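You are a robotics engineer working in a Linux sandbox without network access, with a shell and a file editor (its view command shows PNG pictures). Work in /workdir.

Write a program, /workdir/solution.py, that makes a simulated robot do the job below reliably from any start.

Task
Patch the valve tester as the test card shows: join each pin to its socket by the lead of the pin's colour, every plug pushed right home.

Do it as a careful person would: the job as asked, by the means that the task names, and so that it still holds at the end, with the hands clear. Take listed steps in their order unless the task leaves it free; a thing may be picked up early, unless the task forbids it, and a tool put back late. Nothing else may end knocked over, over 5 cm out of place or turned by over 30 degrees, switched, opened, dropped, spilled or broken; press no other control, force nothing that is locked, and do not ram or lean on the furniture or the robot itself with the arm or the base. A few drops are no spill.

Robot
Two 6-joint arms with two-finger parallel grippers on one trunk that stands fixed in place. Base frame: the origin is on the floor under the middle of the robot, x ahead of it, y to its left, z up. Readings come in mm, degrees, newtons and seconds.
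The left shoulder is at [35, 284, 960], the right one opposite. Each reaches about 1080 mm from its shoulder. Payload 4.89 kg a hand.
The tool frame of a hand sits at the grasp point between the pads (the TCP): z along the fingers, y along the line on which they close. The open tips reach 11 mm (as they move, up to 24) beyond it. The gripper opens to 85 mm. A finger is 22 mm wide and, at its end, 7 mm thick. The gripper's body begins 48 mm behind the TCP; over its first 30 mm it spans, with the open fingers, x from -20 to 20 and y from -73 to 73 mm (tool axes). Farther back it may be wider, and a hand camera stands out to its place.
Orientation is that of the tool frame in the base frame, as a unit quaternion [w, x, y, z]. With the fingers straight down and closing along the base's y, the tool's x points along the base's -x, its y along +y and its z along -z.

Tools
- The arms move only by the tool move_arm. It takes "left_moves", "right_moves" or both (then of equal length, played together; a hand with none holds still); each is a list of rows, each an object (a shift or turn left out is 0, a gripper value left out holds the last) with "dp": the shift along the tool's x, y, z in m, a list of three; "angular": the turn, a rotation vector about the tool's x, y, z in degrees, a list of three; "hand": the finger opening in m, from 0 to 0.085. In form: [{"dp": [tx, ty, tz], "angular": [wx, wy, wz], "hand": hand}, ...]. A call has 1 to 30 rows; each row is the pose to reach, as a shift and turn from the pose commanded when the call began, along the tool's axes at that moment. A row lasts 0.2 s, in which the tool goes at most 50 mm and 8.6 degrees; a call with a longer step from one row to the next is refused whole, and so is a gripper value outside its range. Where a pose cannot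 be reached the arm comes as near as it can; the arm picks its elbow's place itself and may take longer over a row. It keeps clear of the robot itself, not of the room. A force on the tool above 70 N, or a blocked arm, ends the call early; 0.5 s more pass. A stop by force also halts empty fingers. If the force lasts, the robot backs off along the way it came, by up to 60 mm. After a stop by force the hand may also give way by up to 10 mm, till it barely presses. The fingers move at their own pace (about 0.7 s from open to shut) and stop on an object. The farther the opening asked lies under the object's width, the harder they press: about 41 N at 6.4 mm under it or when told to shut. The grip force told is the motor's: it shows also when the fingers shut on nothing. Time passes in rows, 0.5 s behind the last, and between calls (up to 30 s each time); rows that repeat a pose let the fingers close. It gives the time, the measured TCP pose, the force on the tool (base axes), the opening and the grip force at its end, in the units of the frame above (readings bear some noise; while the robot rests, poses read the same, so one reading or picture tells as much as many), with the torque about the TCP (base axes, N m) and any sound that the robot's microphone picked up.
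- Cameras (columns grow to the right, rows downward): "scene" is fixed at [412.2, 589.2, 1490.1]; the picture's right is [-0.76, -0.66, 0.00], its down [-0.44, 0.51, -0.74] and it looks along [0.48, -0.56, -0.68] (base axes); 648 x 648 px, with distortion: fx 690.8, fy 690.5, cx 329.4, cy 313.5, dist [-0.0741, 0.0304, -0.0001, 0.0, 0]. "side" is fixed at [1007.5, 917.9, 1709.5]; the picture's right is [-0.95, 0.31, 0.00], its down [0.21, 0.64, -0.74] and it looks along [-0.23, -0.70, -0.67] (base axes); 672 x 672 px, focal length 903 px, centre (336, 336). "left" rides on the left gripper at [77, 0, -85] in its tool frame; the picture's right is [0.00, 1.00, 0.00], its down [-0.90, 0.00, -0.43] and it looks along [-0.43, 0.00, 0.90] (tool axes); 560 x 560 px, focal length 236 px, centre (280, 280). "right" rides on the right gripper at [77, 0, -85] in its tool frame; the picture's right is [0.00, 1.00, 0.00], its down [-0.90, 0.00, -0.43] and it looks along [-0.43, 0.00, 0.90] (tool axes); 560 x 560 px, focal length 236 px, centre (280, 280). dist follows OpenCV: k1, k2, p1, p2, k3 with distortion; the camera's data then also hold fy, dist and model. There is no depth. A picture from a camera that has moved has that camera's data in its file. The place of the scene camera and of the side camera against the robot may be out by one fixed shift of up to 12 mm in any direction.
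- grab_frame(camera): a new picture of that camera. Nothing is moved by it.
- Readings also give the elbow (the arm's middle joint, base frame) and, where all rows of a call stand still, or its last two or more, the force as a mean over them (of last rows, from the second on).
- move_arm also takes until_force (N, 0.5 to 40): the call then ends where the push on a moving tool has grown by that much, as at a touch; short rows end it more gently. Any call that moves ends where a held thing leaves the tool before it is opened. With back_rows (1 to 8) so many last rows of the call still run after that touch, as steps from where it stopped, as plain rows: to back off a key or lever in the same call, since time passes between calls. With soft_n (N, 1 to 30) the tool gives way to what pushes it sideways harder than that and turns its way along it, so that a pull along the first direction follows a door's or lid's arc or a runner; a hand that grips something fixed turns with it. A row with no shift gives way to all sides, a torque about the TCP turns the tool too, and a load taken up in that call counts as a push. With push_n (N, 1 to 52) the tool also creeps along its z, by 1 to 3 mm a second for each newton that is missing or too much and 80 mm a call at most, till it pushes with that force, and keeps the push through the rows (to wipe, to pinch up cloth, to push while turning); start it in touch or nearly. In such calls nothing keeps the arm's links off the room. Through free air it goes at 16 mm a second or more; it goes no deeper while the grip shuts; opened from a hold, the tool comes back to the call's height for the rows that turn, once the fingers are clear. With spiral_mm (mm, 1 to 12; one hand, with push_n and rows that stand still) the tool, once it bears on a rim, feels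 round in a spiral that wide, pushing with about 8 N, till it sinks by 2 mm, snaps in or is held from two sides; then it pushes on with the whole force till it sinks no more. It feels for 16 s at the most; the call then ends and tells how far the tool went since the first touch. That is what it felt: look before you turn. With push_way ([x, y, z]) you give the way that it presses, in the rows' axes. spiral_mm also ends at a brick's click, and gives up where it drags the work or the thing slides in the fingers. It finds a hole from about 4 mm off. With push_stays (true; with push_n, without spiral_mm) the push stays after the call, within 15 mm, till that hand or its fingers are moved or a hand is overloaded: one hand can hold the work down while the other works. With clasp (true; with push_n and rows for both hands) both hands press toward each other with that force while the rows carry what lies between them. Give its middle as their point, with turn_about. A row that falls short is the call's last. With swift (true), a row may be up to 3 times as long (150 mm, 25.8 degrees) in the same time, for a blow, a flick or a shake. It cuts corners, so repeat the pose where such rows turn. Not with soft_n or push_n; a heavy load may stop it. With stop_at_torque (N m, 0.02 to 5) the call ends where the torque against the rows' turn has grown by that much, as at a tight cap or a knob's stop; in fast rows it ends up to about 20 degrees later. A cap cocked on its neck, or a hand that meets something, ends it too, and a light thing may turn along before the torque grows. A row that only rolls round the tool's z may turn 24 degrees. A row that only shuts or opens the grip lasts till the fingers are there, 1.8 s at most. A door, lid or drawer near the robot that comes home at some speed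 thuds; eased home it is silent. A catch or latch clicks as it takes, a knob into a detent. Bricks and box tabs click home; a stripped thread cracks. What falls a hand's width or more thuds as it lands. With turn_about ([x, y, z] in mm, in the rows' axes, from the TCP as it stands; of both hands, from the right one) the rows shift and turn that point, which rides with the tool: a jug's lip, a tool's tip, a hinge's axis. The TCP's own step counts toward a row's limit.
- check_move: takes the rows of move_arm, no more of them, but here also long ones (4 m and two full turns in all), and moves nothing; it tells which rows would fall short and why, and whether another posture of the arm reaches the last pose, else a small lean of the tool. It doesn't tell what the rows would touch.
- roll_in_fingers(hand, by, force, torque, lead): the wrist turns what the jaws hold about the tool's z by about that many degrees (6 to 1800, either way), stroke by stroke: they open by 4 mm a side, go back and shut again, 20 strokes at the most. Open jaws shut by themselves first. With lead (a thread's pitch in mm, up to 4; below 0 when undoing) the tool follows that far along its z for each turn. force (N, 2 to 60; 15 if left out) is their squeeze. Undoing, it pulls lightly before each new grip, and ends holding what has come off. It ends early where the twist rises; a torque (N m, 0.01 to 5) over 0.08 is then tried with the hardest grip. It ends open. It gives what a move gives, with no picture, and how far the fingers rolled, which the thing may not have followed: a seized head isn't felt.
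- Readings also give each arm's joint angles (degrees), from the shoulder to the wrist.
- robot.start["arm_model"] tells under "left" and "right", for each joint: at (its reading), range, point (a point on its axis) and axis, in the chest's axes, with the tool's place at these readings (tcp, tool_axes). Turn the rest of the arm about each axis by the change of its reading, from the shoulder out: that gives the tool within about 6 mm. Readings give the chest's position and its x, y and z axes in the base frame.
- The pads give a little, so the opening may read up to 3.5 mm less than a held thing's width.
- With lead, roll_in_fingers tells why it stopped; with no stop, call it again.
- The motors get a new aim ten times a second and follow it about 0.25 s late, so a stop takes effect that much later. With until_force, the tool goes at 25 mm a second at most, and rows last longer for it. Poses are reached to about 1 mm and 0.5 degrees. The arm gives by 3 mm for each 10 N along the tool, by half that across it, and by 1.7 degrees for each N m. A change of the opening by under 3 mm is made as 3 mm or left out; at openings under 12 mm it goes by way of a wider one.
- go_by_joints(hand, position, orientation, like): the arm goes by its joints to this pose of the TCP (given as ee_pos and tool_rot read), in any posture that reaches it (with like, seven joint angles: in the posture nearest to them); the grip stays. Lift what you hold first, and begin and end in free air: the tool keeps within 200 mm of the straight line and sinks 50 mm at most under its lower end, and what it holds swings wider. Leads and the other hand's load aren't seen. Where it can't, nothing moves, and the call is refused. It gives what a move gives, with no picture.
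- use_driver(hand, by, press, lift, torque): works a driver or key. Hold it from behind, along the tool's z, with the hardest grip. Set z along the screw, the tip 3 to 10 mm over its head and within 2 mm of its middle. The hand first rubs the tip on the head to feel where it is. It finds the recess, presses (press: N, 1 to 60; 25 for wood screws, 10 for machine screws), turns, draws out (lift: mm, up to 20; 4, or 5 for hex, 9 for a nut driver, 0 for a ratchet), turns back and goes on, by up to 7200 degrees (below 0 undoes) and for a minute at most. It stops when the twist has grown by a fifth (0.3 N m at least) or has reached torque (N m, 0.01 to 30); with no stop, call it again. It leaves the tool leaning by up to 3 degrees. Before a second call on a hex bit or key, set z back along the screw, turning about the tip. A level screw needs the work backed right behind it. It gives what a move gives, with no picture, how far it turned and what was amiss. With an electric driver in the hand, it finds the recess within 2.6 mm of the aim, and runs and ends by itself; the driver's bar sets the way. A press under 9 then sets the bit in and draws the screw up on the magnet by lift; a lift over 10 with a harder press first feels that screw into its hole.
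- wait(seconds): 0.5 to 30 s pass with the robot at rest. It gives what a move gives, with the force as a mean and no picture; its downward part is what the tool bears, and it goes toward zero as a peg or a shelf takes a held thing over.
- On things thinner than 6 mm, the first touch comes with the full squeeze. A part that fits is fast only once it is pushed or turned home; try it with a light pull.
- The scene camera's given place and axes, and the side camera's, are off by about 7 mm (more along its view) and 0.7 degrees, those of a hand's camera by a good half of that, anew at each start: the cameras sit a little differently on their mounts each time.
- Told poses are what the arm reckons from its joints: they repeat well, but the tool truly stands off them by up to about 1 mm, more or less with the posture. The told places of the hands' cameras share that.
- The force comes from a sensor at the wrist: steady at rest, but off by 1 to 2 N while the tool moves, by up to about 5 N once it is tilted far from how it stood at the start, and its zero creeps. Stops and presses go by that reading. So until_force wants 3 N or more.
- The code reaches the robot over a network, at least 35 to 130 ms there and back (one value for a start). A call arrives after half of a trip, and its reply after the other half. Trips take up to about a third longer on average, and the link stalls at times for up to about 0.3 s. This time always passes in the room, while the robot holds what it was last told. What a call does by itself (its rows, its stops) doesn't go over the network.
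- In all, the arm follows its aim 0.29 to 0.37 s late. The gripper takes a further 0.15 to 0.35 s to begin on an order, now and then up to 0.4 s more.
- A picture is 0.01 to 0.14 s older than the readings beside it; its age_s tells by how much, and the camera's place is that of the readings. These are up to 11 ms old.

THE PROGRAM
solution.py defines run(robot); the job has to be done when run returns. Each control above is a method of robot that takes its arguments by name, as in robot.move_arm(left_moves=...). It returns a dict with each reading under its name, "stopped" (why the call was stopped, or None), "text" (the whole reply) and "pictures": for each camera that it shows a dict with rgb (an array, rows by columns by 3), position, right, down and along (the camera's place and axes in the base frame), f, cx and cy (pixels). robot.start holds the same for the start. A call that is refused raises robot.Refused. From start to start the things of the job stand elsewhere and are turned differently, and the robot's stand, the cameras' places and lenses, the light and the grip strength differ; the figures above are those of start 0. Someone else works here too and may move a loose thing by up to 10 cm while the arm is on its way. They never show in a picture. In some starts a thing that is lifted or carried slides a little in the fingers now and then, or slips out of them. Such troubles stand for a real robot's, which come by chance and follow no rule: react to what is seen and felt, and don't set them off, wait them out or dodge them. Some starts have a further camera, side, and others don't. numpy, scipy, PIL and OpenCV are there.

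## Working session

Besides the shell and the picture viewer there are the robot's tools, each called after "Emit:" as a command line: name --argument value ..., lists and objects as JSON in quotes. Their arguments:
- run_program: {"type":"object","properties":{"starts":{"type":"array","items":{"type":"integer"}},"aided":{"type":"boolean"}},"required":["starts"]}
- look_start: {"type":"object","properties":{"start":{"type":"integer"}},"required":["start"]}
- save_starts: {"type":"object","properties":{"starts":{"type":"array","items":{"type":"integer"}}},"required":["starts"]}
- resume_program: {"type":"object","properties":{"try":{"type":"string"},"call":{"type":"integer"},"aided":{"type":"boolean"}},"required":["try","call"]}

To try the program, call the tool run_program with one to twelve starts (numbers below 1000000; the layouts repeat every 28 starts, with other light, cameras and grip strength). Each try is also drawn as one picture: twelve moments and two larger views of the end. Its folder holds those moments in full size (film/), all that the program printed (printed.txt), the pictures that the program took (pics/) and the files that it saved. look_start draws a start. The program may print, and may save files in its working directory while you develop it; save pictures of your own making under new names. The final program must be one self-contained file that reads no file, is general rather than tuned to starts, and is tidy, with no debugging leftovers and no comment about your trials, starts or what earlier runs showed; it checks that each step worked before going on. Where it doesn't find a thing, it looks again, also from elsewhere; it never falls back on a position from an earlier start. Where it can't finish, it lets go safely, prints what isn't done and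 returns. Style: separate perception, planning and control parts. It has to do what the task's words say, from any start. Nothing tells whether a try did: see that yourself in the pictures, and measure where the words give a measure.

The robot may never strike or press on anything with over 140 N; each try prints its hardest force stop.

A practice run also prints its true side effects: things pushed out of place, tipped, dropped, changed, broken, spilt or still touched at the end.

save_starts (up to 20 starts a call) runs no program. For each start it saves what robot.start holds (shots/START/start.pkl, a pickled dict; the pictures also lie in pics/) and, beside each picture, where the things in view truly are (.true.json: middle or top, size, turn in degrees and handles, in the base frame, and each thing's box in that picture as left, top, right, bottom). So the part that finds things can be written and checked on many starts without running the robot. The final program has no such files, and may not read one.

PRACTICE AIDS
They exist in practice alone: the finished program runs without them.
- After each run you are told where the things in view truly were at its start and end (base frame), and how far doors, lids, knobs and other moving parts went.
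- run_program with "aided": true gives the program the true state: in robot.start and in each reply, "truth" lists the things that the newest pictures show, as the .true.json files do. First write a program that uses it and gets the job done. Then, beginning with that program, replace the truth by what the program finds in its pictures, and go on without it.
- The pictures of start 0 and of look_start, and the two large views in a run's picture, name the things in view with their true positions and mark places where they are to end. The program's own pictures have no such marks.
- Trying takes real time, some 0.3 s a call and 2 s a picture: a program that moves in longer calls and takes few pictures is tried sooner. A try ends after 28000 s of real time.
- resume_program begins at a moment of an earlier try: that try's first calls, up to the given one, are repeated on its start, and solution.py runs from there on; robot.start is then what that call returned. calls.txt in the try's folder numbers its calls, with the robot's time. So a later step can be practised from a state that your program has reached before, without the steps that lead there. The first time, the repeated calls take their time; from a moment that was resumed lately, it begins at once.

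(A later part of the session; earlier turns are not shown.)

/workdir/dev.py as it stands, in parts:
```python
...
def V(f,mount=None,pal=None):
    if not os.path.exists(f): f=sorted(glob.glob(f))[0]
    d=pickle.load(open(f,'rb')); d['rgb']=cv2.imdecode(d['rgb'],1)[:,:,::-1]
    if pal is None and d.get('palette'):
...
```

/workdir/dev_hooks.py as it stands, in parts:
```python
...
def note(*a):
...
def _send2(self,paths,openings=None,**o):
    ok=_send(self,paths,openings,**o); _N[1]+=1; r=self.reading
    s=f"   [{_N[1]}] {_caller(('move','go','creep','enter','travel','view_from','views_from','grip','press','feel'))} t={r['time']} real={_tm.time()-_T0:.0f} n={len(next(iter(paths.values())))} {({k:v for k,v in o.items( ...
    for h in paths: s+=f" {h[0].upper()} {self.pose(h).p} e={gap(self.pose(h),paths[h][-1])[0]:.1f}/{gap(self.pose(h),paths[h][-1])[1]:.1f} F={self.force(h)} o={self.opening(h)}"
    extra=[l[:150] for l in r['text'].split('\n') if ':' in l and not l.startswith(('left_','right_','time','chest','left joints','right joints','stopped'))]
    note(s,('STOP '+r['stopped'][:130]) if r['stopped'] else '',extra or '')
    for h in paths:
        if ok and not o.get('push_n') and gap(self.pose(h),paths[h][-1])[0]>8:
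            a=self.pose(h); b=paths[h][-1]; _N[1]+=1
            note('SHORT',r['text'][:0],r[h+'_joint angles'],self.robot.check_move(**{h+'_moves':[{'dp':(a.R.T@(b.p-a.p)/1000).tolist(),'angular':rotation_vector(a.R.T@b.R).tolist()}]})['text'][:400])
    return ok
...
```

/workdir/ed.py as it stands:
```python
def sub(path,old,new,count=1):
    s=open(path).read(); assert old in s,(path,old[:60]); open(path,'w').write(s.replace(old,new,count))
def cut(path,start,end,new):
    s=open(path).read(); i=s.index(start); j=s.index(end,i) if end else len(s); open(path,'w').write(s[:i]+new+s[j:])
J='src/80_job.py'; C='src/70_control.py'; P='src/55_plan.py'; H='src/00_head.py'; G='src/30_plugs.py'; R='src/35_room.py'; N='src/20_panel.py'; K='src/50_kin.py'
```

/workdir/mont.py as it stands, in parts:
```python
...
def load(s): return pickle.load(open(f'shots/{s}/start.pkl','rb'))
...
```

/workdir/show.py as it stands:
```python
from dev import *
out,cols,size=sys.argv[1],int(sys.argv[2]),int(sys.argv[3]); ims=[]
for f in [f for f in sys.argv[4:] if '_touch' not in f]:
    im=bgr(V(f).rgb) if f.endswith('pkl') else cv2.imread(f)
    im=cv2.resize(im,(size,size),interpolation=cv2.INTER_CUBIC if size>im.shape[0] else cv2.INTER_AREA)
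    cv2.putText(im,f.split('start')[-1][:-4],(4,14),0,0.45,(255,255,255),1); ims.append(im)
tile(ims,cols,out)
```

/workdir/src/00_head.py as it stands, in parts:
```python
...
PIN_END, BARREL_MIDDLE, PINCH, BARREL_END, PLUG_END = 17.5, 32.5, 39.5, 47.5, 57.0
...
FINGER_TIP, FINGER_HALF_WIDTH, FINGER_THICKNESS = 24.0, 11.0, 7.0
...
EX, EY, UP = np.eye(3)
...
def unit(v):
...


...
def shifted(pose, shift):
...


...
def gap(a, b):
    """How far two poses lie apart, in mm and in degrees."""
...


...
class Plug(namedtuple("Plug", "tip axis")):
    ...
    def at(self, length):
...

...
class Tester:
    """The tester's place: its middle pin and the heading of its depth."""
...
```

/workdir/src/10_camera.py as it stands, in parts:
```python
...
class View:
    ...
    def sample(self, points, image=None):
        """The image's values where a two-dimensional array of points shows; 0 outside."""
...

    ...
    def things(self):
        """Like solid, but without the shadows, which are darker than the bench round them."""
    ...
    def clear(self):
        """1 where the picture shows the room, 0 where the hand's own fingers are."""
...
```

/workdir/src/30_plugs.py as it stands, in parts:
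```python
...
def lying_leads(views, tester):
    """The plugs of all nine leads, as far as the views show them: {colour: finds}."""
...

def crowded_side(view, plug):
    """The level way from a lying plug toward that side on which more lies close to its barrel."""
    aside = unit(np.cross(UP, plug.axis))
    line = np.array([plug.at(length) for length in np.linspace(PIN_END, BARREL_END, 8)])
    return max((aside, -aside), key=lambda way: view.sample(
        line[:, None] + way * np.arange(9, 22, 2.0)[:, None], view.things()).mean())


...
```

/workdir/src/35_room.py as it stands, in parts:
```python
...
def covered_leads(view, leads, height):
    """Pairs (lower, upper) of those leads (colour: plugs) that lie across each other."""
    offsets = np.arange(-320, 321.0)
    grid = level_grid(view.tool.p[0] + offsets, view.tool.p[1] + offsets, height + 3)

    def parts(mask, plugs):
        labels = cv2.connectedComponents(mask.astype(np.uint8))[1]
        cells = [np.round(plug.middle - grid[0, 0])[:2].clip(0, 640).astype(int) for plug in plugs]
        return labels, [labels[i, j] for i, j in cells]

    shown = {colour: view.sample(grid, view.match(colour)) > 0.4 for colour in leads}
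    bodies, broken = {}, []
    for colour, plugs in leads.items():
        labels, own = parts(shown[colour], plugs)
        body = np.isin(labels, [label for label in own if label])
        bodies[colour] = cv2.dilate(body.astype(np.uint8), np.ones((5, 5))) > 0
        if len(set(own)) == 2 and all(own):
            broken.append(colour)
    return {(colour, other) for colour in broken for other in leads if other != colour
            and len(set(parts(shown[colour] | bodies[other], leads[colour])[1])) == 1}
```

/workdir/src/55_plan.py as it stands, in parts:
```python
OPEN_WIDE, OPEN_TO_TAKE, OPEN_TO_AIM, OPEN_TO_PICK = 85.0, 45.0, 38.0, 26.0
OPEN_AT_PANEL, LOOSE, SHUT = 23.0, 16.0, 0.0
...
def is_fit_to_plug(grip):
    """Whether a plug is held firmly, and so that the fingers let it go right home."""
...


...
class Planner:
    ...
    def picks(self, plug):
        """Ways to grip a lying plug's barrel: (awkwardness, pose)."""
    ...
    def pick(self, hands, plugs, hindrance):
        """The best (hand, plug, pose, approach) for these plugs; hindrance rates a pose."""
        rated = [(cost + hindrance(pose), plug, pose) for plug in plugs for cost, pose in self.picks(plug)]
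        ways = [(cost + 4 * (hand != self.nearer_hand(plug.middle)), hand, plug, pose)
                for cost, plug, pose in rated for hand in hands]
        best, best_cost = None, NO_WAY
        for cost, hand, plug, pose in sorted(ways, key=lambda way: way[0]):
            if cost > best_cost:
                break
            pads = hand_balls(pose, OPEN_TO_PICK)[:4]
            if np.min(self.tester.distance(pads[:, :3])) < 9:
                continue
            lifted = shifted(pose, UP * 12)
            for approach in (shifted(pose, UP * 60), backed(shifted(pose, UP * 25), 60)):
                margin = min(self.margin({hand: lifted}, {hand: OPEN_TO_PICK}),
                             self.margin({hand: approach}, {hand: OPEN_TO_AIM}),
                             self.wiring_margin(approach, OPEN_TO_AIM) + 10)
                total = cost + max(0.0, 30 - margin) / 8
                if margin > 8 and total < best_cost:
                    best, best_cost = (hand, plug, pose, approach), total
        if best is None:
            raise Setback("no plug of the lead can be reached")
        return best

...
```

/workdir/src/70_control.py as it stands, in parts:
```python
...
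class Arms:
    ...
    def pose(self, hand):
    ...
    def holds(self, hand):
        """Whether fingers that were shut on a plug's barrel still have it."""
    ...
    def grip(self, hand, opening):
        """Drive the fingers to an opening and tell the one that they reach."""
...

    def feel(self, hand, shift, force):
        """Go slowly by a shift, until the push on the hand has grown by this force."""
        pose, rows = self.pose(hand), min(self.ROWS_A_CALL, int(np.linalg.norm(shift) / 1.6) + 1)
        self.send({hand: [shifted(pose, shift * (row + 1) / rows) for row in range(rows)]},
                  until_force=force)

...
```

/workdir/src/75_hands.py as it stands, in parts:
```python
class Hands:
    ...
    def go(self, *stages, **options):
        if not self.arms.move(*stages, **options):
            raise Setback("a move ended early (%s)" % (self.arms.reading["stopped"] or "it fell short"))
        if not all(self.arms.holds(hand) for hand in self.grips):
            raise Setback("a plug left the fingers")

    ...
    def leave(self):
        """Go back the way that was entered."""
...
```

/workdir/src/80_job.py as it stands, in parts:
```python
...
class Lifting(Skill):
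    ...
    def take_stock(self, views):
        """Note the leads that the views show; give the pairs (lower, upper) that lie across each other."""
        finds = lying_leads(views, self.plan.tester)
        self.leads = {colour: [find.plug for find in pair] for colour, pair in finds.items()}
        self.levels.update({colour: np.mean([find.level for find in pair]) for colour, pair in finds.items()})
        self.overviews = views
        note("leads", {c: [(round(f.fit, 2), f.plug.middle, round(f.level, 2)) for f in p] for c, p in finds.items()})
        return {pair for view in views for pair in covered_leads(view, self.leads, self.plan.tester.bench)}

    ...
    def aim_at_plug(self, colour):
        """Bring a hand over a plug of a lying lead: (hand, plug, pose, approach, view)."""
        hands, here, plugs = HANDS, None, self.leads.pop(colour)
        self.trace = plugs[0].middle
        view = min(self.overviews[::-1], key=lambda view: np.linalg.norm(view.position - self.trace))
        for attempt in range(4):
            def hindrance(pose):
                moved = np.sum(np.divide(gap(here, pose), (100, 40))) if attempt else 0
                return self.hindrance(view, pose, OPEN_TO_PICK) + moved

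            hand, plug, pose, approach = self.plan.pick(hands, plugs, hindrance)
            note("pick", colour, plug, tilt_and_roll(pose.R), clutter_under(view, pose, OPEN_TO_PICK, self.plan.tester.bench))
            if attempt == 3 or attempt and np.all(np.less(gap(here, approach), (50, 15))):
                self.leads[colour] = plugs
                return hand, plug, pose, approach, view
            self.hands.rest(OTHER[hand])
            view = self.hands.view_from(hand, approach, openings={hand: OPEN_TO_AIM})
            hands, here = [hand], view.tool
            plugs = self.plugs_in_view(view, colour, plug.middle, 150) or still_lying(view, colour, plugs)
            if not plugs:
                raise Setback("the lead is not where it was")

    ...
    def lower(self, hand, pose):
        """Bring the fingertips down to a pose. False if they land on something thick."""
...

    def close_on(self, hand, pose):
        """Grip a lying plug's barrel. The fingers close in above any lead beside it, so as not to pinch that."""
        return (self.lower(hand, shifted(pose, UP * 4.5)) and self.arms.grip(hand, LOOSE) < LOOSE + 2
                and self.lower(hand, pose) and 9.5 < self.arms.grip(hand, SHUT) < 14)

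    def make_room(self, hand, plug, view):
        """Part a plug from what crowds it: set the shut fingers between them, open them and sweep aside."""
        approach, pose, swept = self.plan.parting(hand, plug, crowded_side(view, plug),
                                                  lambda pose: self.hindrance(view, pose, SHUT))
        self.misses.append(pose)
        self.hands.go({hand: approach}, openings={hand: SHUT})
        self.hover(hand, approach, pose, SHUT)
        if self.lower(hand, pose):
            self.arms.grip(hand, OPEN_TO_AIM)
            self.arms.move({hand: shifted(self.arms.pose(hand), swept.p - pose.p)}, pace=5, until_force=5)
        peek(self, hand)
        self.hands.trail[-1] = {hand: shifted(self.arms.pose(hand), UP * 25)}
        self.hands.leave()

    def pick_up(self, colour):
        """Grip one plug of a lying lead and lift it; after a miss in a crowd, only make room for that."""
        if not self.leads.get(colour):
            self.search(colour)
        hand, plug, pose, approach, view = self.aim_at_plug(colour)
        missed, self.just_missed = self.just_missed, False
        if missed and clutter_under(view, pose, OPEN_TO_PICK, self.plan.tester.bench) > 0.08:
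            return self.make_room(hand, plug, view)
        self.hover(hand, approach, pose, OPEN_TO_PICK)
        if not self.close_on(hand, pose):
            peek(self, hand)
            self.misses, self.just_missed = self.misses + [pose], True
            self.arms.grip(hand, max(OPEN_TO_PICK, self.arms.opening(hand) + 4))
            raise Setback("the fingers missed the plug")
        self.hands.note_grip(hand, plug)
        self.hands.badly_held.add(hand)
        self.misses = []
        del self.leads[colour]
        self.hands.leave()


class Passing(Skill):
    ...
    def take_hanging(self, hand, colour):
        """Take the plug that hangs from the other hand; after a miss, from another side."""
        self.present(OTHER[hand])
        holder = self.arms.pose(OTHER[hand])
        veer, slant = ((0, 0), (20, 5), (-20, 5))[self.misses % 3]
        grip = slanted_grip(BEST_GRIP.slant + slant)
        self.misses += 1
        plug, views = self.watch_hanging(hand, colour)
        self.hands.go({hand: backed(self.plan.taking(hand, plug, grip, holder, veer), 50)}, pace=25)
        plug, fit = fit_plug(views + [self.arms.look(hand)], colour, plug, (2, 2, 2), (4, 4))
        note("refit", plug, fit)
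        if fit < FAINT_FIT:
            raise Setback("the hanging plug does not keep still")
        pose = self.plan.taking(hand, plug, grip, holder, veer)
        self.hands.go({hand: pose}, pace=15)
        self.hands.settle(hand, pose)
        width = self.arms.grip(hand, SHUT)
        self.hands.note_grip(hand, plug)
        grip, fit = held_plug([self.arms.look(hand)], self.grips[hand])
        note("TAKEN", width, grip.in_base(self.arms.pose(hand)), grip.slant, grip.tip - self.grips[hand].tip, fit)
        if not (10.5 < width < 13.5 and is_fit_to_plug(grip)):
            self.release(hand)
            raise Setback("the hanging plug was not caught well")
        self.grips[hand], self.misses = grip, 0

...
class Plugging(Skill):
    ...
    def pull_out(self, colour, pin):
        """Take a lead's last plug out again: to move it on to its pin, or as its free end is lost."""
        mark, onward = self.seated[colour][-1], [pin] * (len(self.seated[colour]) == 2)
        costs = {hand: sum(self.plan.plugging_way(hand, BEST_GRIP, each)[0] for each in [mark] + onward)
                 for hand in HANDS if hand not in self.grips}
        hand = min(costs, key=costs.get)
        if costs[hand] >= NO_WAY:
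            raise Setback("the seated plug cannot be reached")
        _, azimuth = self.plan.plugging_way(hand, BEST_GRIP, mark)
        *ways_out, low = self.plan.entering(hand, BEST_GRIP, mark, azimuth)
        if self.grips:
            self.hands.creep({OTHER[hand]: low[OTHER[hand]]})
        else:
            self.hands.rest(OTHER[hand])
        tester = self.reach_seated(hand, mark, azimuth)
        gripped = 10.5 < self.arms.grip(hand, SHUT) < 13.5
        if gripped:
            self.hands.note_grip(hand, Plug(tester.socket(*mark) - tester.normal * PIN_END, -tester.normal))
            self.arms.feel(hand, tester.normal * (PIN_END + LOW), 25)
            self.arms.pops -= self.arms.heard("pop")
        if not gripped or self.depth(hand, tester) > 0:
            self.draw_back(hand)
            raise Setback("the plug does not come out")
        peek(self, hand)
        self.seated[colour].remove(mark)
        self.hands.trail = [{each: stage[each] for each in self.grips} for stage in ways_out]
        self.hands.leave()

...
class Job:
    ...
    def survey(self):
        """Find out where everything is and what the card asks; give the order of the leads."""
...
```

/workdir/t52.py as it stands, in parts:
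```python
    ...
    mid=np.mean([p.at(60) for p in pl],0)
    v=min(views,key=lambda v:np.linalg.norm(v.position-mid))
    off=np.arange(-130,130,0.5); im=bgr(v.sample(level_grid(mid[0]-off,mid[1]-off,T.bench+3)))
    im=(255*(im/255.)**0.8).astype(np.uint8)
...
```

View /workdir/v/a.png

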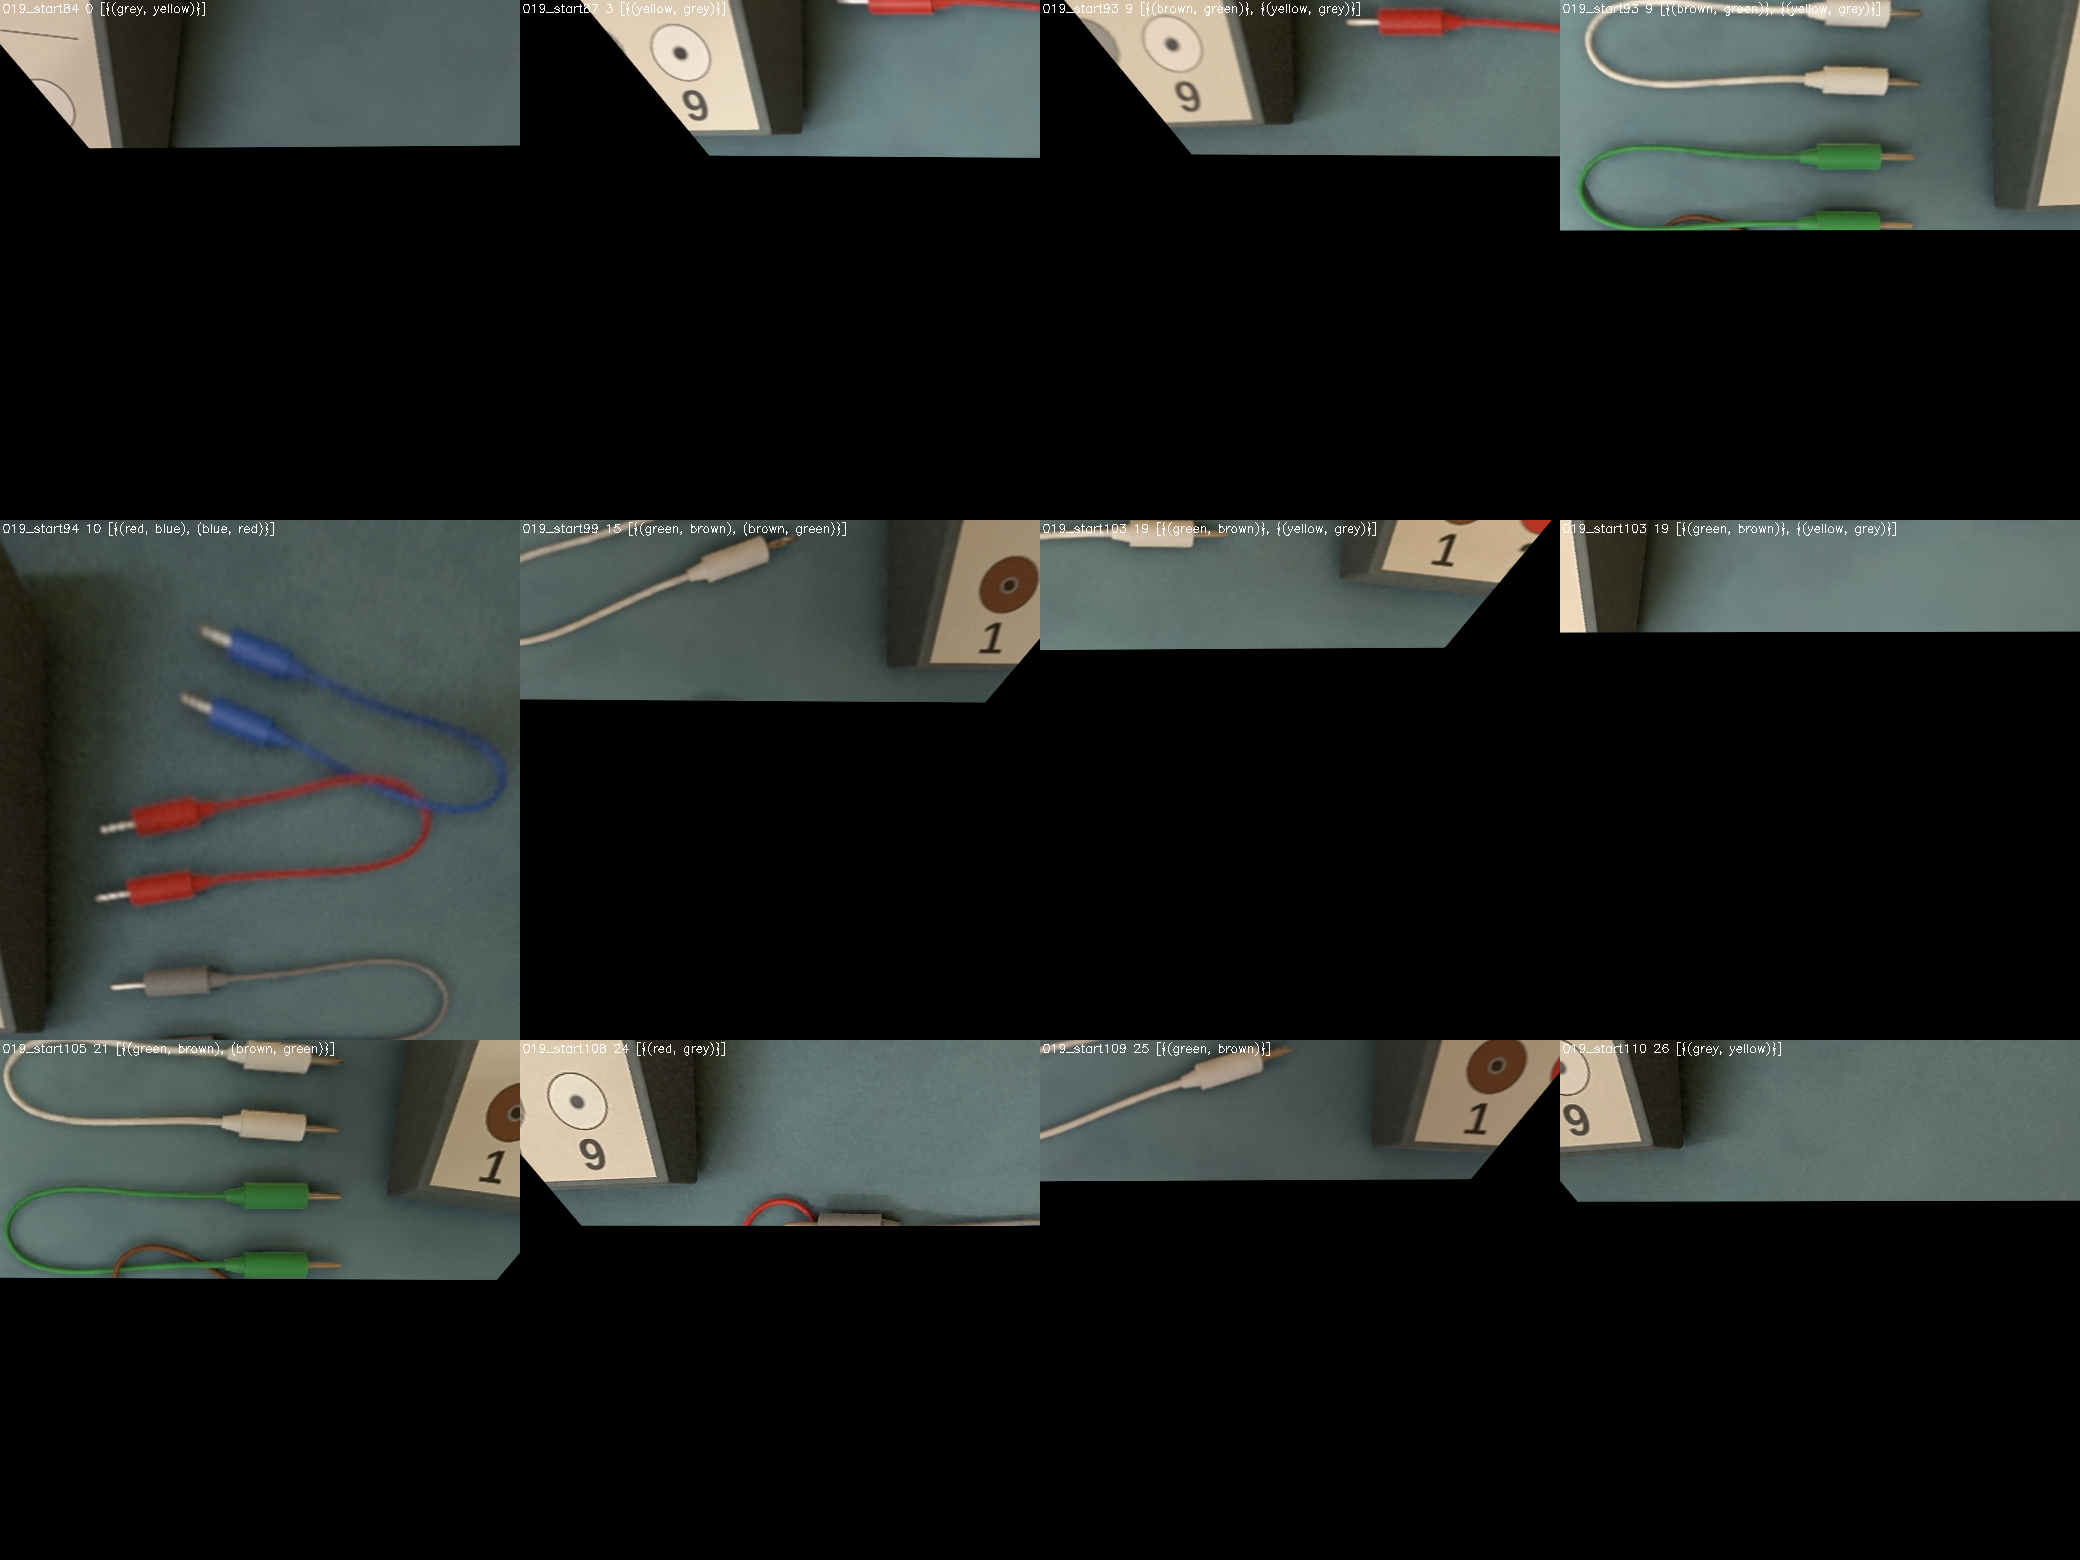

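```bash
cd /workdir && sed -i 's/v=min(views,key=lambda v:np.linalg.norm(v.position-mid))/v=max(views,key=lambda v:v.sample(np.array([[p.middle for p in pl]+[p.at(120) for p in pl]]),v.clear()).sum()-np.linalg.norm(v.position-mid)\/1000)/; s/np.arange(-130,130,0.5)/np.arange(-130,130,0.6)/' t52.py && python t52.py
```

```text
(no output)
```

View /workdir/v/a.png

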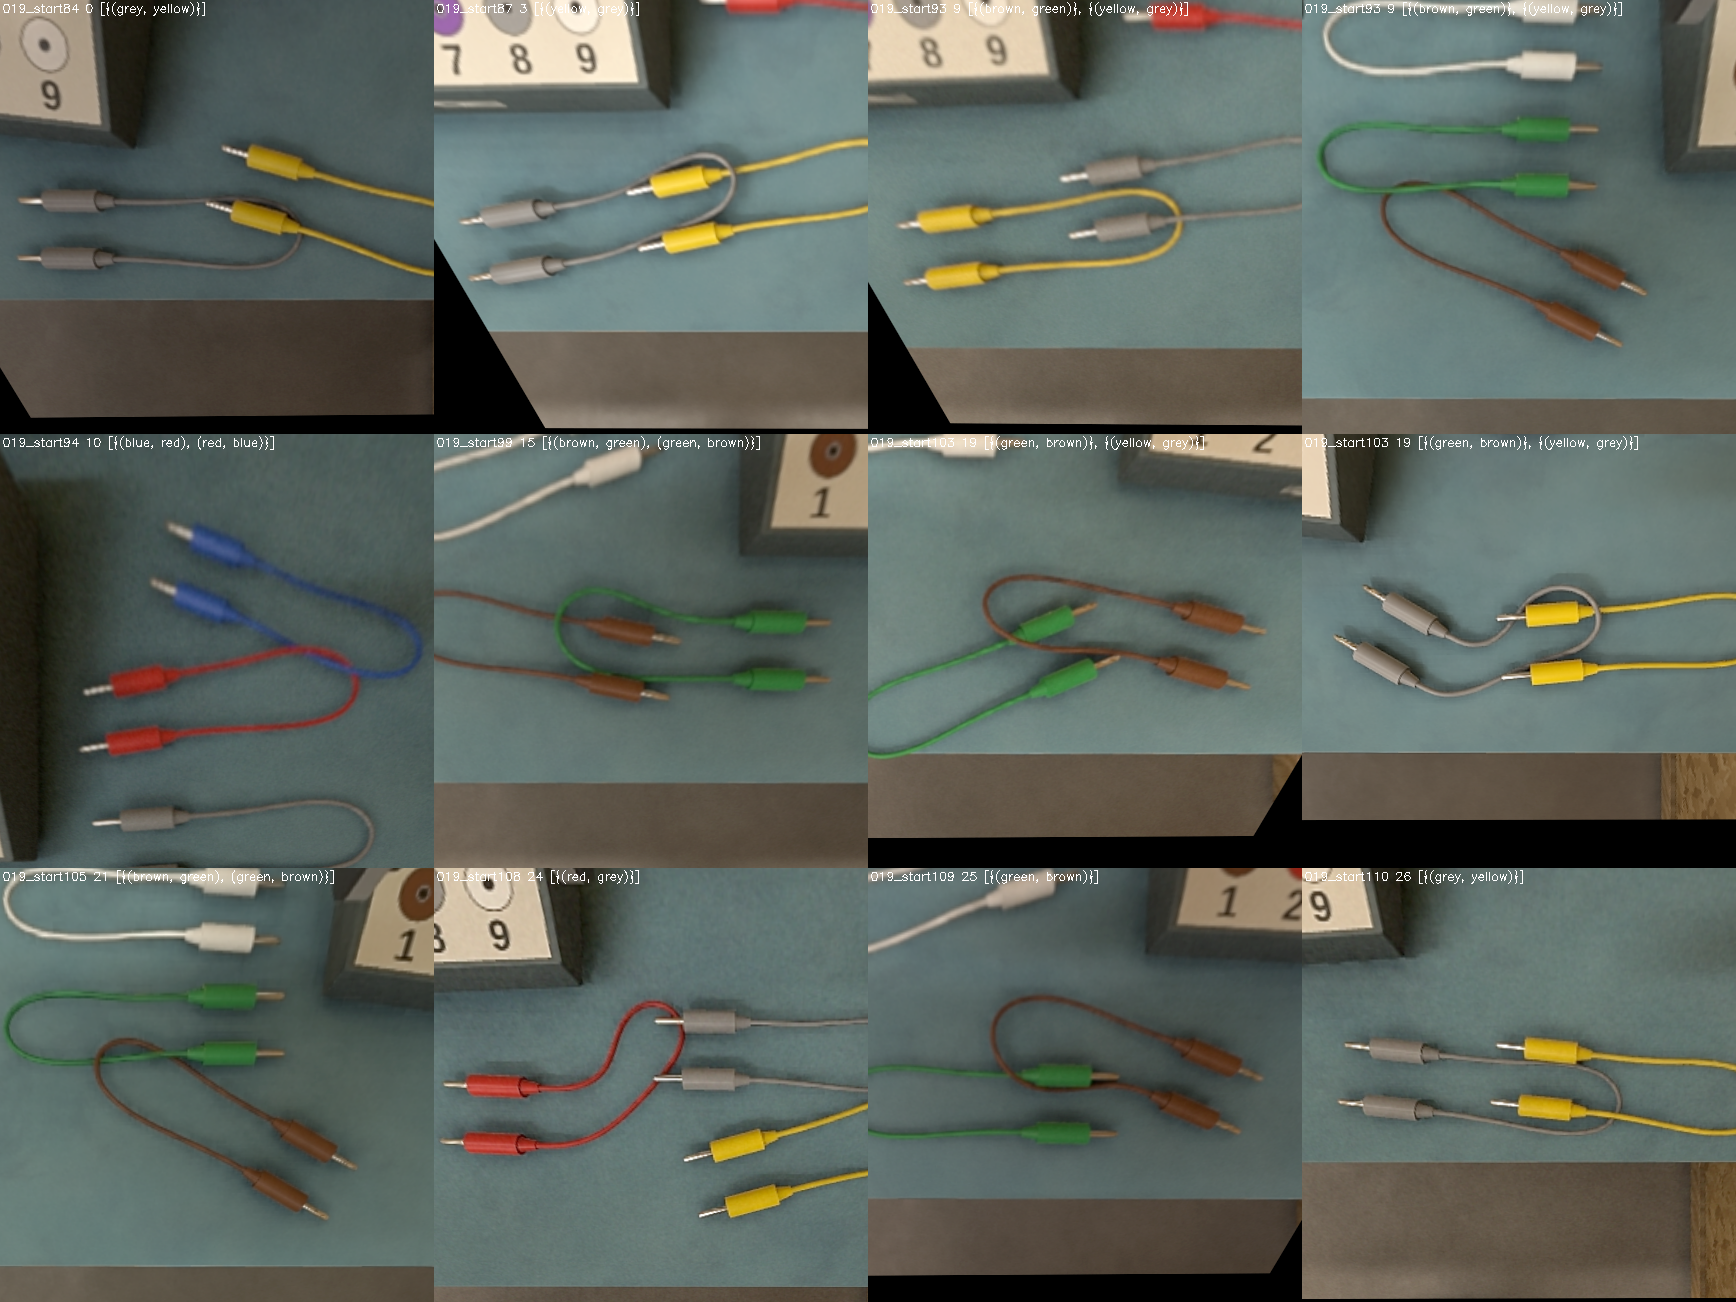

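```bash
cd /workdir && cat > t53.py <<'E'
from dev import *
def tucked(view, plug):
    side = unit(np.cross(plug.axis, plug.middle - view.position))
    line = np.array([plug.at(length) for length in np.linspace(PIN_END - 6, BARREL_END + 6, 15)])
    return max(float(view.sample(line[:, None] + way * np.array([[7.5], [9.0]]), view.things()).mean()) for way in (side, -side))
vals=[]
for run in sorted(glob.glob('runs/019_start*')+glob.glob('runs/017_start*')):
    if not os.path.exists(run+'/survey.pkl'): continue
    o,y,m,pal=pickle.load(open(f'{run}/survey.pkl','rb')); T=Tester(o,y)
    views=[V(f) for f in sorted(glob.glob(f'{run}/*look_over*.pkl'))]
    L=lying_leads(views,T); leads={c:[f.plug for f in p] for c,p in L.items()}
    out=[]
    for c,pl in leads.items():
        pts=np.array([[p.at(l) for p in pl for l in (0,PLUG_END)]])
        v=max(views,key=lambda v:v.sample(pts,v.clear()).sum()-np.linalg.norm(v.position-pl[0].middle)/1000)
        t=[tucked(v,p) for p in pl]; vals+=t
        if max(t)>0.08: out.append('%s %.2f %.2f'%(c,*t))
    print(run[5:],int(run[14:])%28,len(leads),out)
print(np.percentile(vals,[50,75,90])*100)
E
python t53.py
```

```text
017_start111 27 9 ['yellow 0.22 0.13', 'blue 0.09 0.00']
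017_start56 0 9 ['yellow 0.10 0.37']
017_start58 2 9 ['red 0.03 0.08', 'orange 0.08 0.11']
017_start59 3 9 ['yellow 0.41 0.36', 'orange 0.04 0.13']
017_start61 5 9 []
017_start63 7 9 ['yellow 0.10 0.08', 'blue 0.18 0.00', 'orange 0.08 0.08']
017_start65 9 9 ['orange 0.13 0.20']
017_start66 10 9 ['yellow 0.08 0.12', 'orange 0.11 0.02']
017_start68 12 9 ['orange 0.14 0.07']
017_start75 19 9 ['red 0.01 0.08', 'yellow 0.13 0.26', 'green 0.11 0.12', 'blue 0.10 0.07', 'orange 0.00 0.14']
017_start77 21 9 ['white 0.08 0.04', 'orange 0.22 0.17']
017_start83 27 9 ['orange 0.04 0.11']
019_start103 19 9 ['yellow 0.04 0.16', 'green 0.14 0.12', 'orange 0.09 0.16']
019_start105 21 9 []
019_start108 24 9 ['grey 0.10 0.07']
019_start109 25 9 ['yellow 0.11 0.12', 'green 0.56 0.00', 'blue 0.08 0.03', 'orange 0.00 0.09']
019_start110 26 9 ['yellow 0.02 0.44']
019_start84 0 9 ['yellow 0.06 0.30', 'orange 0.19 0.23']
019_start87 3 9 ['yellow 0.36 0.27', 'purple 0.00 0.10']
019_start90 6 9 ['red 0.00 0.26', 'blue 0.12 0.13']
019_start93 9 9 ['yellow 0.10 0.12']
019_start94 10 9 ['yellow 0.11 0.12', 'orange 0.14 0.03']
019_start99 15 9 ['yellow 0.22 0.24', 'brown 0.36 0.00', 'orange 0.14 0.07']
[ 0.3  4.1 11.1]
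```

```bash
cd /workdir && grep -h -B1 "^grip" runs/01[5-9]_start*/log.txt | grep -o "\(close_on\|pick_up\) .* o=[0-9.]*" | sed 's/.*o=//' | sort -n | uniq -c | tr '\n' ' '; python - <<'E'
from ed import *
sub(G,'''def crowded_side(view, plug):''','''def hemmed_in(view, plug):
    """How much lies right against a lying plug's barrel, where the fingers would pinch it (0 to 1)."""
    side = unit(np.cross(plug.axis, plug.middle - view.position))
    line = np.array([plug.at(length) for length in np.linspace(PIN_END - 6, BARREL_END + 6, 15)])
    return max(float(view.sample(line[:, None] + way * np.array([[7.5], [9.0]]), view.things()).mean())
               for way in (side, -side))


def best_view(views, plugs):
    """The nearest of the views that show most of these plugs."""
    ends = np.array([[plug.at(length) for plug in plugs for length in (0, PLUG_END)]])
    return max(views, key=lambda view: view.sample(ends, view.clear()).sum()
               - np.linalg.norm(view.position - plugs[0].middle) / 1000)


def crowded_side(view, plug):''')
sub(R,'''            and len(set(parts(shown[colour] | bodies[other], leads[colour])[1])) == 1}
''','''            and len(set(parts(shown[colour] | bodies[other], leads[colour])[1])) == 1}


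def waiting_leads(views, leads, height):
    """Pairs (lead, lead that should be lifted before it): the upper first, or else the freer."""
    pairs = {pair for view in views for pair in covered_leads(view, leads, height)}
    crowding = {colour: max(hemmed_in(best_view(views, plugs), plug) for plug in plugs)
                for colour, plugs in leads.items()}
    return {(lower, upper) for lower, upper in pairs
            if (upper, lower) not in pairs or crowding[upper] < crowding[lower] + 0.15}
''')
sub(J,'''        return {pair for view in views for pair in covered_leads(view, self.leads, self.plan.tester.bench)}''','''        return waiting_leads(views, self.leads, self.plan.tester.bench)''')
sub(J,'''give the pairs (lower, upper) that lie across each other."""''','''give the pairs of which one has to wait for the other."""''')
sub(J,'''        self.trace = plugs[0].middle
        view = min(self.overviews[::-1], key=lambda view: np.linalg.norm(view.position - self.trace))
        for attempt in range(4):
            def hindrance(pose):
                moved = np.sum(np.divide(gap(here, pose), (100, 40))) if attempt else 0
                return self.hindrance(view, pose, OPEN_TO_PICK) + moved
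''','''        self.trace, view = plugs[0].middle, best_view(self.overviews[::-1], plugs)
        for attempt in range(4):
            def hindrance(plug, pose):
                moved = np.sum(np.divide(gap(here, pose), (100, 40))) if attempt else 0
                return self.hindrance(view, pose, OPEN_TO_PICK) + 15 * hemmed_in(view, plug) + moved
''')
sub(J,'lambda pose: self.hindrance(view, pose, SHUT))','lambda _, pose: self.hindrance(view, pose, SHUT))')
sub(P,'hindrance rates a pose."""','hindrance rates a plug and a pose."""')
sub(P,'''        rated = [(cost + hindrance(pose), plug, pose) for plug in plugs for cost, pose in self.picks(plug)]''','''        rated = [(cost + hindrance(plug, pose), plug, pose) for plug in plugs for cost, pose in self.picks(plug)]''')
cut(J,'    def close_on(self, hand, pose):','    def make_room','''    def close_on(self, hand, plug, pose):
        """Grip a lying plug's barrel. The fingers close in above any lead beside it, so as not to pinch that."""
        narrow = min(LOOSE + 2 * FINGER_HALF_WIDTH * abs(plug.axis @ pose.R[:, 1]), OPEN_TO_PICK)
        return (self.lower(hand, shifted(pose, UP * 4.5)) and self.arms.grip(hand, narrow) < narrow + 4
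                and self.lower(hand, pose) and self.arms.pinch(hand))

''')
sub(J,'self.close_on(hand, pose)','self.close_on(hand, plug, pose)')
sub(C,'''    def feel(self''','''    def pinch(self, hand):
        """Shut the fingers. True if they close on a plug's barrel and on nothing else."""
        return 10.3 < self.grip(hand, SHUT) < 13.7

    def feel(self''')
sub(J,'''        width = self.arms.grip(hand, SHUT)
''','''        pinched = self.arms.pinch(hand)
''')
sub(J,'note("TAKEN", width,','note("TAKEN", pinched,')
sub(J,'if not (10.5 < width < 13.5 and is_fit_to_plug(grip)):','if not (pinched and is_fit_to_plug(grip)):')
sub(J,'gripped = 10.5 < self.arms.grip(hand, SHUT) < 13.5','gripped = self.arms.pinch(hand)')
sub('src/75_hands.py','''        if not all(self.arms.holds(hand) for hand in self.grips):
''','''        self.check_grips()

    def check_grips(self):
        if not all(self.arms.holds(hand) for hand in self.grips):
''')
sub(J,'''        del self.leads[colour]
        self.hands.leave()
''','''        del self.leads[colour]
        self.hands.leave()
        self.hands.check_grips()
''')
sub('dev_hooks.py',"'grip','press','feel')","'grip','pinch','press','feel')")
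E
echo; grep -h "^TAKEN" runs/01[5-9]_start*/log.txt | awk '{print $2}' | sort -n | uniq -c | tr '\n' ' '; grep -n "SETBACK" runs/019_start105/log.txt; cat dry.py | head -60
```

```text
      1 9.6       4 11.0       4 11.1      20 11.2       2 11.3     155 11.5     140 11.6      70 11.7      24 11.8       2 11.9       4 12.0       1 12.1       1 12.2       1 12.5 
      1 11.10       5 11.20      91 11.50      66 11.60      25 11.70      23 11.80      52 11.90     108 12.00      31 12.10      63 12.20      89 12.30     145 12.40      71 12.50      15 12.60 685:SETBACK green the fingers missed the plug
704:SETBACK green the fingers missed the plug
import dev,sys,random,re,glob,pickle,time,traceback
from dev import *
G=dev.__dict__
LOG=[]; TG=dict(zip(PIN_ROW,[2,1,0,6,7,5,4,3,8]))
G['note']=lambda *a: None; G['peek']=lambda *a: None; G['dump']=lambda *a: None
def layout(run):
    L=open(run+'/log.txt').read(); o,y,m,_=pickle.load(open(run+'/survey.pkl','rb'))
    r=re.search(r'room \[([^\]]*)\] \S+ (\S+) (\S+)',L); card=Card([float(x) for x in r.group(1).split()],0)
    line=[l for l in L.split('\n') if l.startswith('leads')][0]; leads={}
    for c in PIN_ROW:
        k=re.search(c+r': \[\[\S+, \[([^\]]*)\], \S+\], \[\S+, \[([^\]]*)\]',line)
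        if k:
            a,b=(np.array([float(x) for x in k.group(i).split()]) for i in (1,2)); ax=unit(np.cross(UP,b-a)); ax*=np.sign(ax[1]*(o[1]-a[1]))
            leads[c]=[Plug(p+ax*BARREL_MIDDLE,ax) for p in (a,b)]
    return Tester(o,y),card,float(r.group(2)),float(r.group(3)),leads
def why(P,S):
    js={h:P.models[h].solve(S['pose'][h]) for h in HANDS}
    for h in HANDS:
        if js[h] is None: return h+' unreach'
    b={h:np.vstack([hand_balls(S['pose'][h],S['open'][h]),P.models[h].balls(js[h])]) for h in HANDS}
    o=[(balls_gap(b['left'],b['right'])-10,'arms')]
    for h in HANDS:
        d=P.distance(b[h][4:,:3])-b[h][4:,3]; i=int(d.argmin()); o.append((d[i],'%s ball %d at %s'%(h,i+4,b[h][i+4,:3].round())))
        if P.models[h].strain(js[h]): o.append((-2*P.models[h].strain(js[h]),'%s strain %s'%(h,js[h].round())))
    return min(o)[1]
class Robot:
    def __init__(s,start): s.start=start
def dry(run,start,pf,seed):
    rnd=random.Random(seed); st=pickle.load(open(f'shots/{start%28}/start.pkl','rb'))
    job=Job(Robot(st)); A=job.arms; P=job.plan; P.tester,P.card,P.front,P.wall,leads=layout(run); job.lifting.leads=dict(leads); job.marks={c:((1,TG[c]),(0,i)) for i,c in enumerate(PIN_ROW)}
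    S={'pose':{h:resting(h) for h in HANDS},'open':{h:85. for h in HANDS},'snap':False,'c':None}; worst={}; A.reading={'stopped':None,'text':''}
    A.pose=lambda h:S['pose'][h]; A.opening=lambda h:S['open'][h]; A.wait=lambda t:None; A.heard=lambda x:S['snap']
    class Vw: name=''
    def look(h): v=Vw(); v.tool=S['pose'][h]; v.position=v.tool.p; return v
    A.look=look; job.lifting.overviews=[look('left')]
    def send(paths,openings=None,**o):
        f=sys._getframe(1)
        while f.f_code.co_name in ('move','go','travel','view_from','views_from','grip','creep','enter','feel','swing','<lambda>','settle'): f=f.f_back
        for i in range(len(next(iter(paths.values())))):
            for h in paths: S['pose'][h]=paths[h][i]
            if i%2==0:
                m=P.margin(S['pose'],S['open'])
                k=f.f_code.co_name
                if m<worst.get(k,(99,))[0]: worst[k]=(round(m),S['c'],why(P,S) if m<8 else '')
        for h,w in (openings or {}).items(): S['open'][h]=w if w>1 else (12. if f.f_code.co_name!='make_room' else 0.)
        if f.f_code.co_name in('present','plug_first','plug_second','let_hang') and job.grips and rnd.random()<pf/4: S['open'][rnd.choice(list(job.grips))]=0.
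        return True
    A.send=send
    def sink(h,T,depth,force):
        k=sys._getframe(1).f_code.co_name; d={'feel_panel':0,'find_hole':6,'push_home':17.5}[k]; S['snap']=k=='push_home'
        A.feel(h,-T.normal*(d-job.plugging.depth(h,T)),force); return d
    job.plugging.sink=sink
    G['follow_tester']=lambda v,t,m,r:(t,9); G['clutter_under']=lambda *a:0.2*(rnd.random()<pf); G['crowded_side']=lambda v,p:np.cross(UP,p.axis)
    job.lifting.plugs_in_view=lambda v,c,m,r:leads[c]
    def hang(views,c,middle,reach):
        ax=unit(-UP+np.array([rnd.gauss(0.15,.15),rnd.gauss(0,.15),0])); return Plug(middle+[rnd.gauss(5,8),rnd.gauss(0,8),rnd.gauss(0,4)]+ax*BARREL_MIDDLE,ax),0.8
    G['hanging_plug']=hang; G['fit_plug']=lambda v,c,p,a,b:(p,0.8)
    G['held_plug']=lambda v,g,t=None:((slanted_grip(rnd.choice([20,47,52,70])) if rnd.random()<pf else slanted_grip(g.slant+rnd.gauss(0,2))) if t else g,0.8)
    out=[]; G['print']=lambda s:out.append(s)
    t=time.time()
```

```bash
cd /workdir && sed -n '672,724p' runs/019_start105/log.txt | grep -v snap | cut -c1-200; r=runs/019_start105; python show.py v/a.png 3 500 $(ls $r/*aim_at_plug_green.pkl $r/*pick_up_green.pkl | sort | head -6)
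```

```text
   [496] aim_at_plug t=1174.8 real=1962 n=15  L [726.3  65.1 826.3] e=0.3/0.2 F=[-0.4  0.8  0.5] o=38.5  
pick green Plug(mid [748.4  51.6 746.1] ax [ 0.78 -0.63 -0.  ]) [[-20.2 -24.8   0. ], 140.93] 0.08
   [498] aim_at_plug t=1178.5 real=1966 n=10  L [744.7  54.9 827.3] e=1.2/0.3 F=[-0.1  0.6  1.3] o=38.5  
pick green Plug(mid [755.3  75.1 746.1] ax [ 0.34 -0.94  0.  ]) [[-4.7 -1.7  0. ], 109.97] 0.10
   [500] aim_at_plug t=1181.8 real=1969 n=9  L [752.3  82.3 849.7] e=0.8/0.4 F=[-0.1 -0.4  0.3] o=38.5  
pick green Plug(mid [755.7  74.9 746.1] ax [ 0.33 -0.95 -0.  ]) [[-4.7 -1.6  0. ], 109.03] 0.10
   [502] hover t=1184.3 real=1972 n=5  L [755.2  76.4 781.1] e=0.3/0.3 F=[-0.2 -0.3  0.6] o=26.2  
   [503] lower t=1185.9 real=1974 n=5 {'until_force': 4} L [755.3  76.4 774.7] e=5.1/0.3 F=[ 0.  -0.4  1.1] o=26.2 STOP stopped in row 5 (left hand): the force on the tool changed by as much as was as
   [505] pick_up t=1187.9 real=1977 n=1  L [755.2  76.3 774.8] e=0.2/0.6 F=[-0.2 -0.3  0.3] o=30.4  
SETBACK green the fingers missed the plug
   [510] leave t=1191.5 real=1982 n=1 {'until_force': 14.0} L [755.2  76.4 789.8] e=0.5/0.5 F=[-0.1 -0.3  0. ] o=30.4  
   [511] leave t=1194.7 real=1984 n=3 {'until_force': 14.0} L [753.7  81.7 850.4] e=0.6/0.2 F=[-0.5 -0.4  0.1] o=30.4  
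pick green Plug(mid [755.7  74.9 746.1] ax [ 0.33 -0.95 -0.  ]) [[-30.3 -10.4   0. ], 109.03] 0.01
   [512] aim_at_plug t=1196.9 real=1985 n=6  L [753.4  80.4 826. ] e=0.6/0.4 F=[-0.3  1.5  1.1] o=38.5  
pick green Plug(mid [755.5  74.  746.1] ax [ 0.32 -0.95 -0.  ]) [[-5.   0.4  0. ], 85.93] 0.04
   [514] aim_at_plug t=1199.8 real=1988 n=7  L [756.4  81.4 849.8] e=0.5/0.3 F=[-0.3 -0.2 -0.3] o=38.5  
pick green Plug(mid [755.2  75.7 746.1] ax [ 0.3  -0.95 -0.  ]) [[-5.   0.5  0. ], 84.71] 0.04
   [516] hover t=1202.3 real=1991 n=5  L [755.5  77.5 780.6] e=0.6/0.5 F=[ 0.1 -0.2  0.1] o=26.2  
   [517] lower t=1204.1 real=1993 n=5 {'until_force': 4} L [755.6  77.6 770.3] e=0.7/0.1 F=[ 0.  -0.3  0.6] o=26.2  
   [518] close_on t=1205.5 real=1995 n=1  L [755.8  77.7 770.9] e=0.6/0.5 F=[ 0.  -0.4  2.2] o=16.8  
   [519] lower t=1206.9 real=1997 n=3 {'until_force': 4} L [756.1  77.8 770.3] e=5.2/0.3 F=[-0.1 -0.7  1.9] o=16.4 STOP stopped in row 3 (left hand): the force on the tool changed by as much as was as
   [521] pick_up t=1208.5 real=1999 n=1  L [755.6  77.8 770.5] e=0.5/0.0 F=[-0.2 -0.4  0.5] o=26.2  
SETBACK green the fingers missed the plug
   [526] leave t=1212.3 real=2004 n=1 {'until_force': 14.0} L [755.4  77.6 790. ] e=0.2/0.4 F=[ 0.1 -0.1 -0.5] o=26.2  
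   [527] leave t=1215.5 real=2006 n=3 {'until_force': 14.0} L [755.7  83.2 849.9] e=0.4/0.1 F=[ 0.  -0.3  0. ] o=26.2  
pick green Plug(mid [755.2  75.7 746.1] ax [ 0.3  -0.95 -0.  ]) [[-30.5  -9.7   0. ], 107.71] 0.01
   [528] aim_at_plug t=1217.8 real=2008 n=7  L [752.9  80.6 826.8] e=0.9/0.3 F=[-0.3  1.3  0.9] o=38.5  
pick green Plug(mid [755.4  74.  746.1] ax [ 0.15 -0.99  0.  ]) [[-31.9   1.8   0. ], 86.77] 0.10
   [530] aim_at_plug t=1220.2 real=2010 n=5  L [755.8  80.  826.5] e=0.2/0.3 F=[-0.6  1.4  0.3] o=38.5  
pick green Plug(mid [755.5  74.  746.1] ax [ 0.15 -0.99  0.  ]) [[-31.9   1.8   0. ], 86.70] 0.12
   [532] make_room t=1222.6 real=2013 n=4  L [737.  122.3 826.9] e=0.4/0.2 F=[-0.3  0.7  0.4] o=0.0  
   [533] hover t=1224.0 real=2014 n=3  L [737.3 121.7 781.7] e=1.0/0.3 F=[-0.1  0.7  0.5] o=0.0  
   [534] settle t=1225.0 real=2015 n=1  L [737.3 122.4 783. ] e=0.6/0.3 F=[-0.2  0.6  0.5] o=0.0  
   [535] lower t=1227.3 real=2018 n=7 {'until_force': 4} L [737.1 122.3 766.8] e=0.3/0.5 F=[-0.2  0.7  0.4] o=0.0  
   [536] make_room t=1228.9 real=2020 n=1  L [737.  122.3 766.8] e=0.1/0.0 F=[0.  0.7 0.9] o=38.1  
   [537] make_room t=1231.1 real=2024 n=7 {'until_force': 5} L [756.9 125.1 766.4] e=0.5/0.0 F=[-0.5  0.7  0.5] o=38.1  
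   [539] leave t=1233.1 real=2026 n=2 {'until_force': 14.0} L [756.6 125.2 791.4] e=0.3/0.0 F=[-0.3  0.8 -0.2] o=38.1  
```

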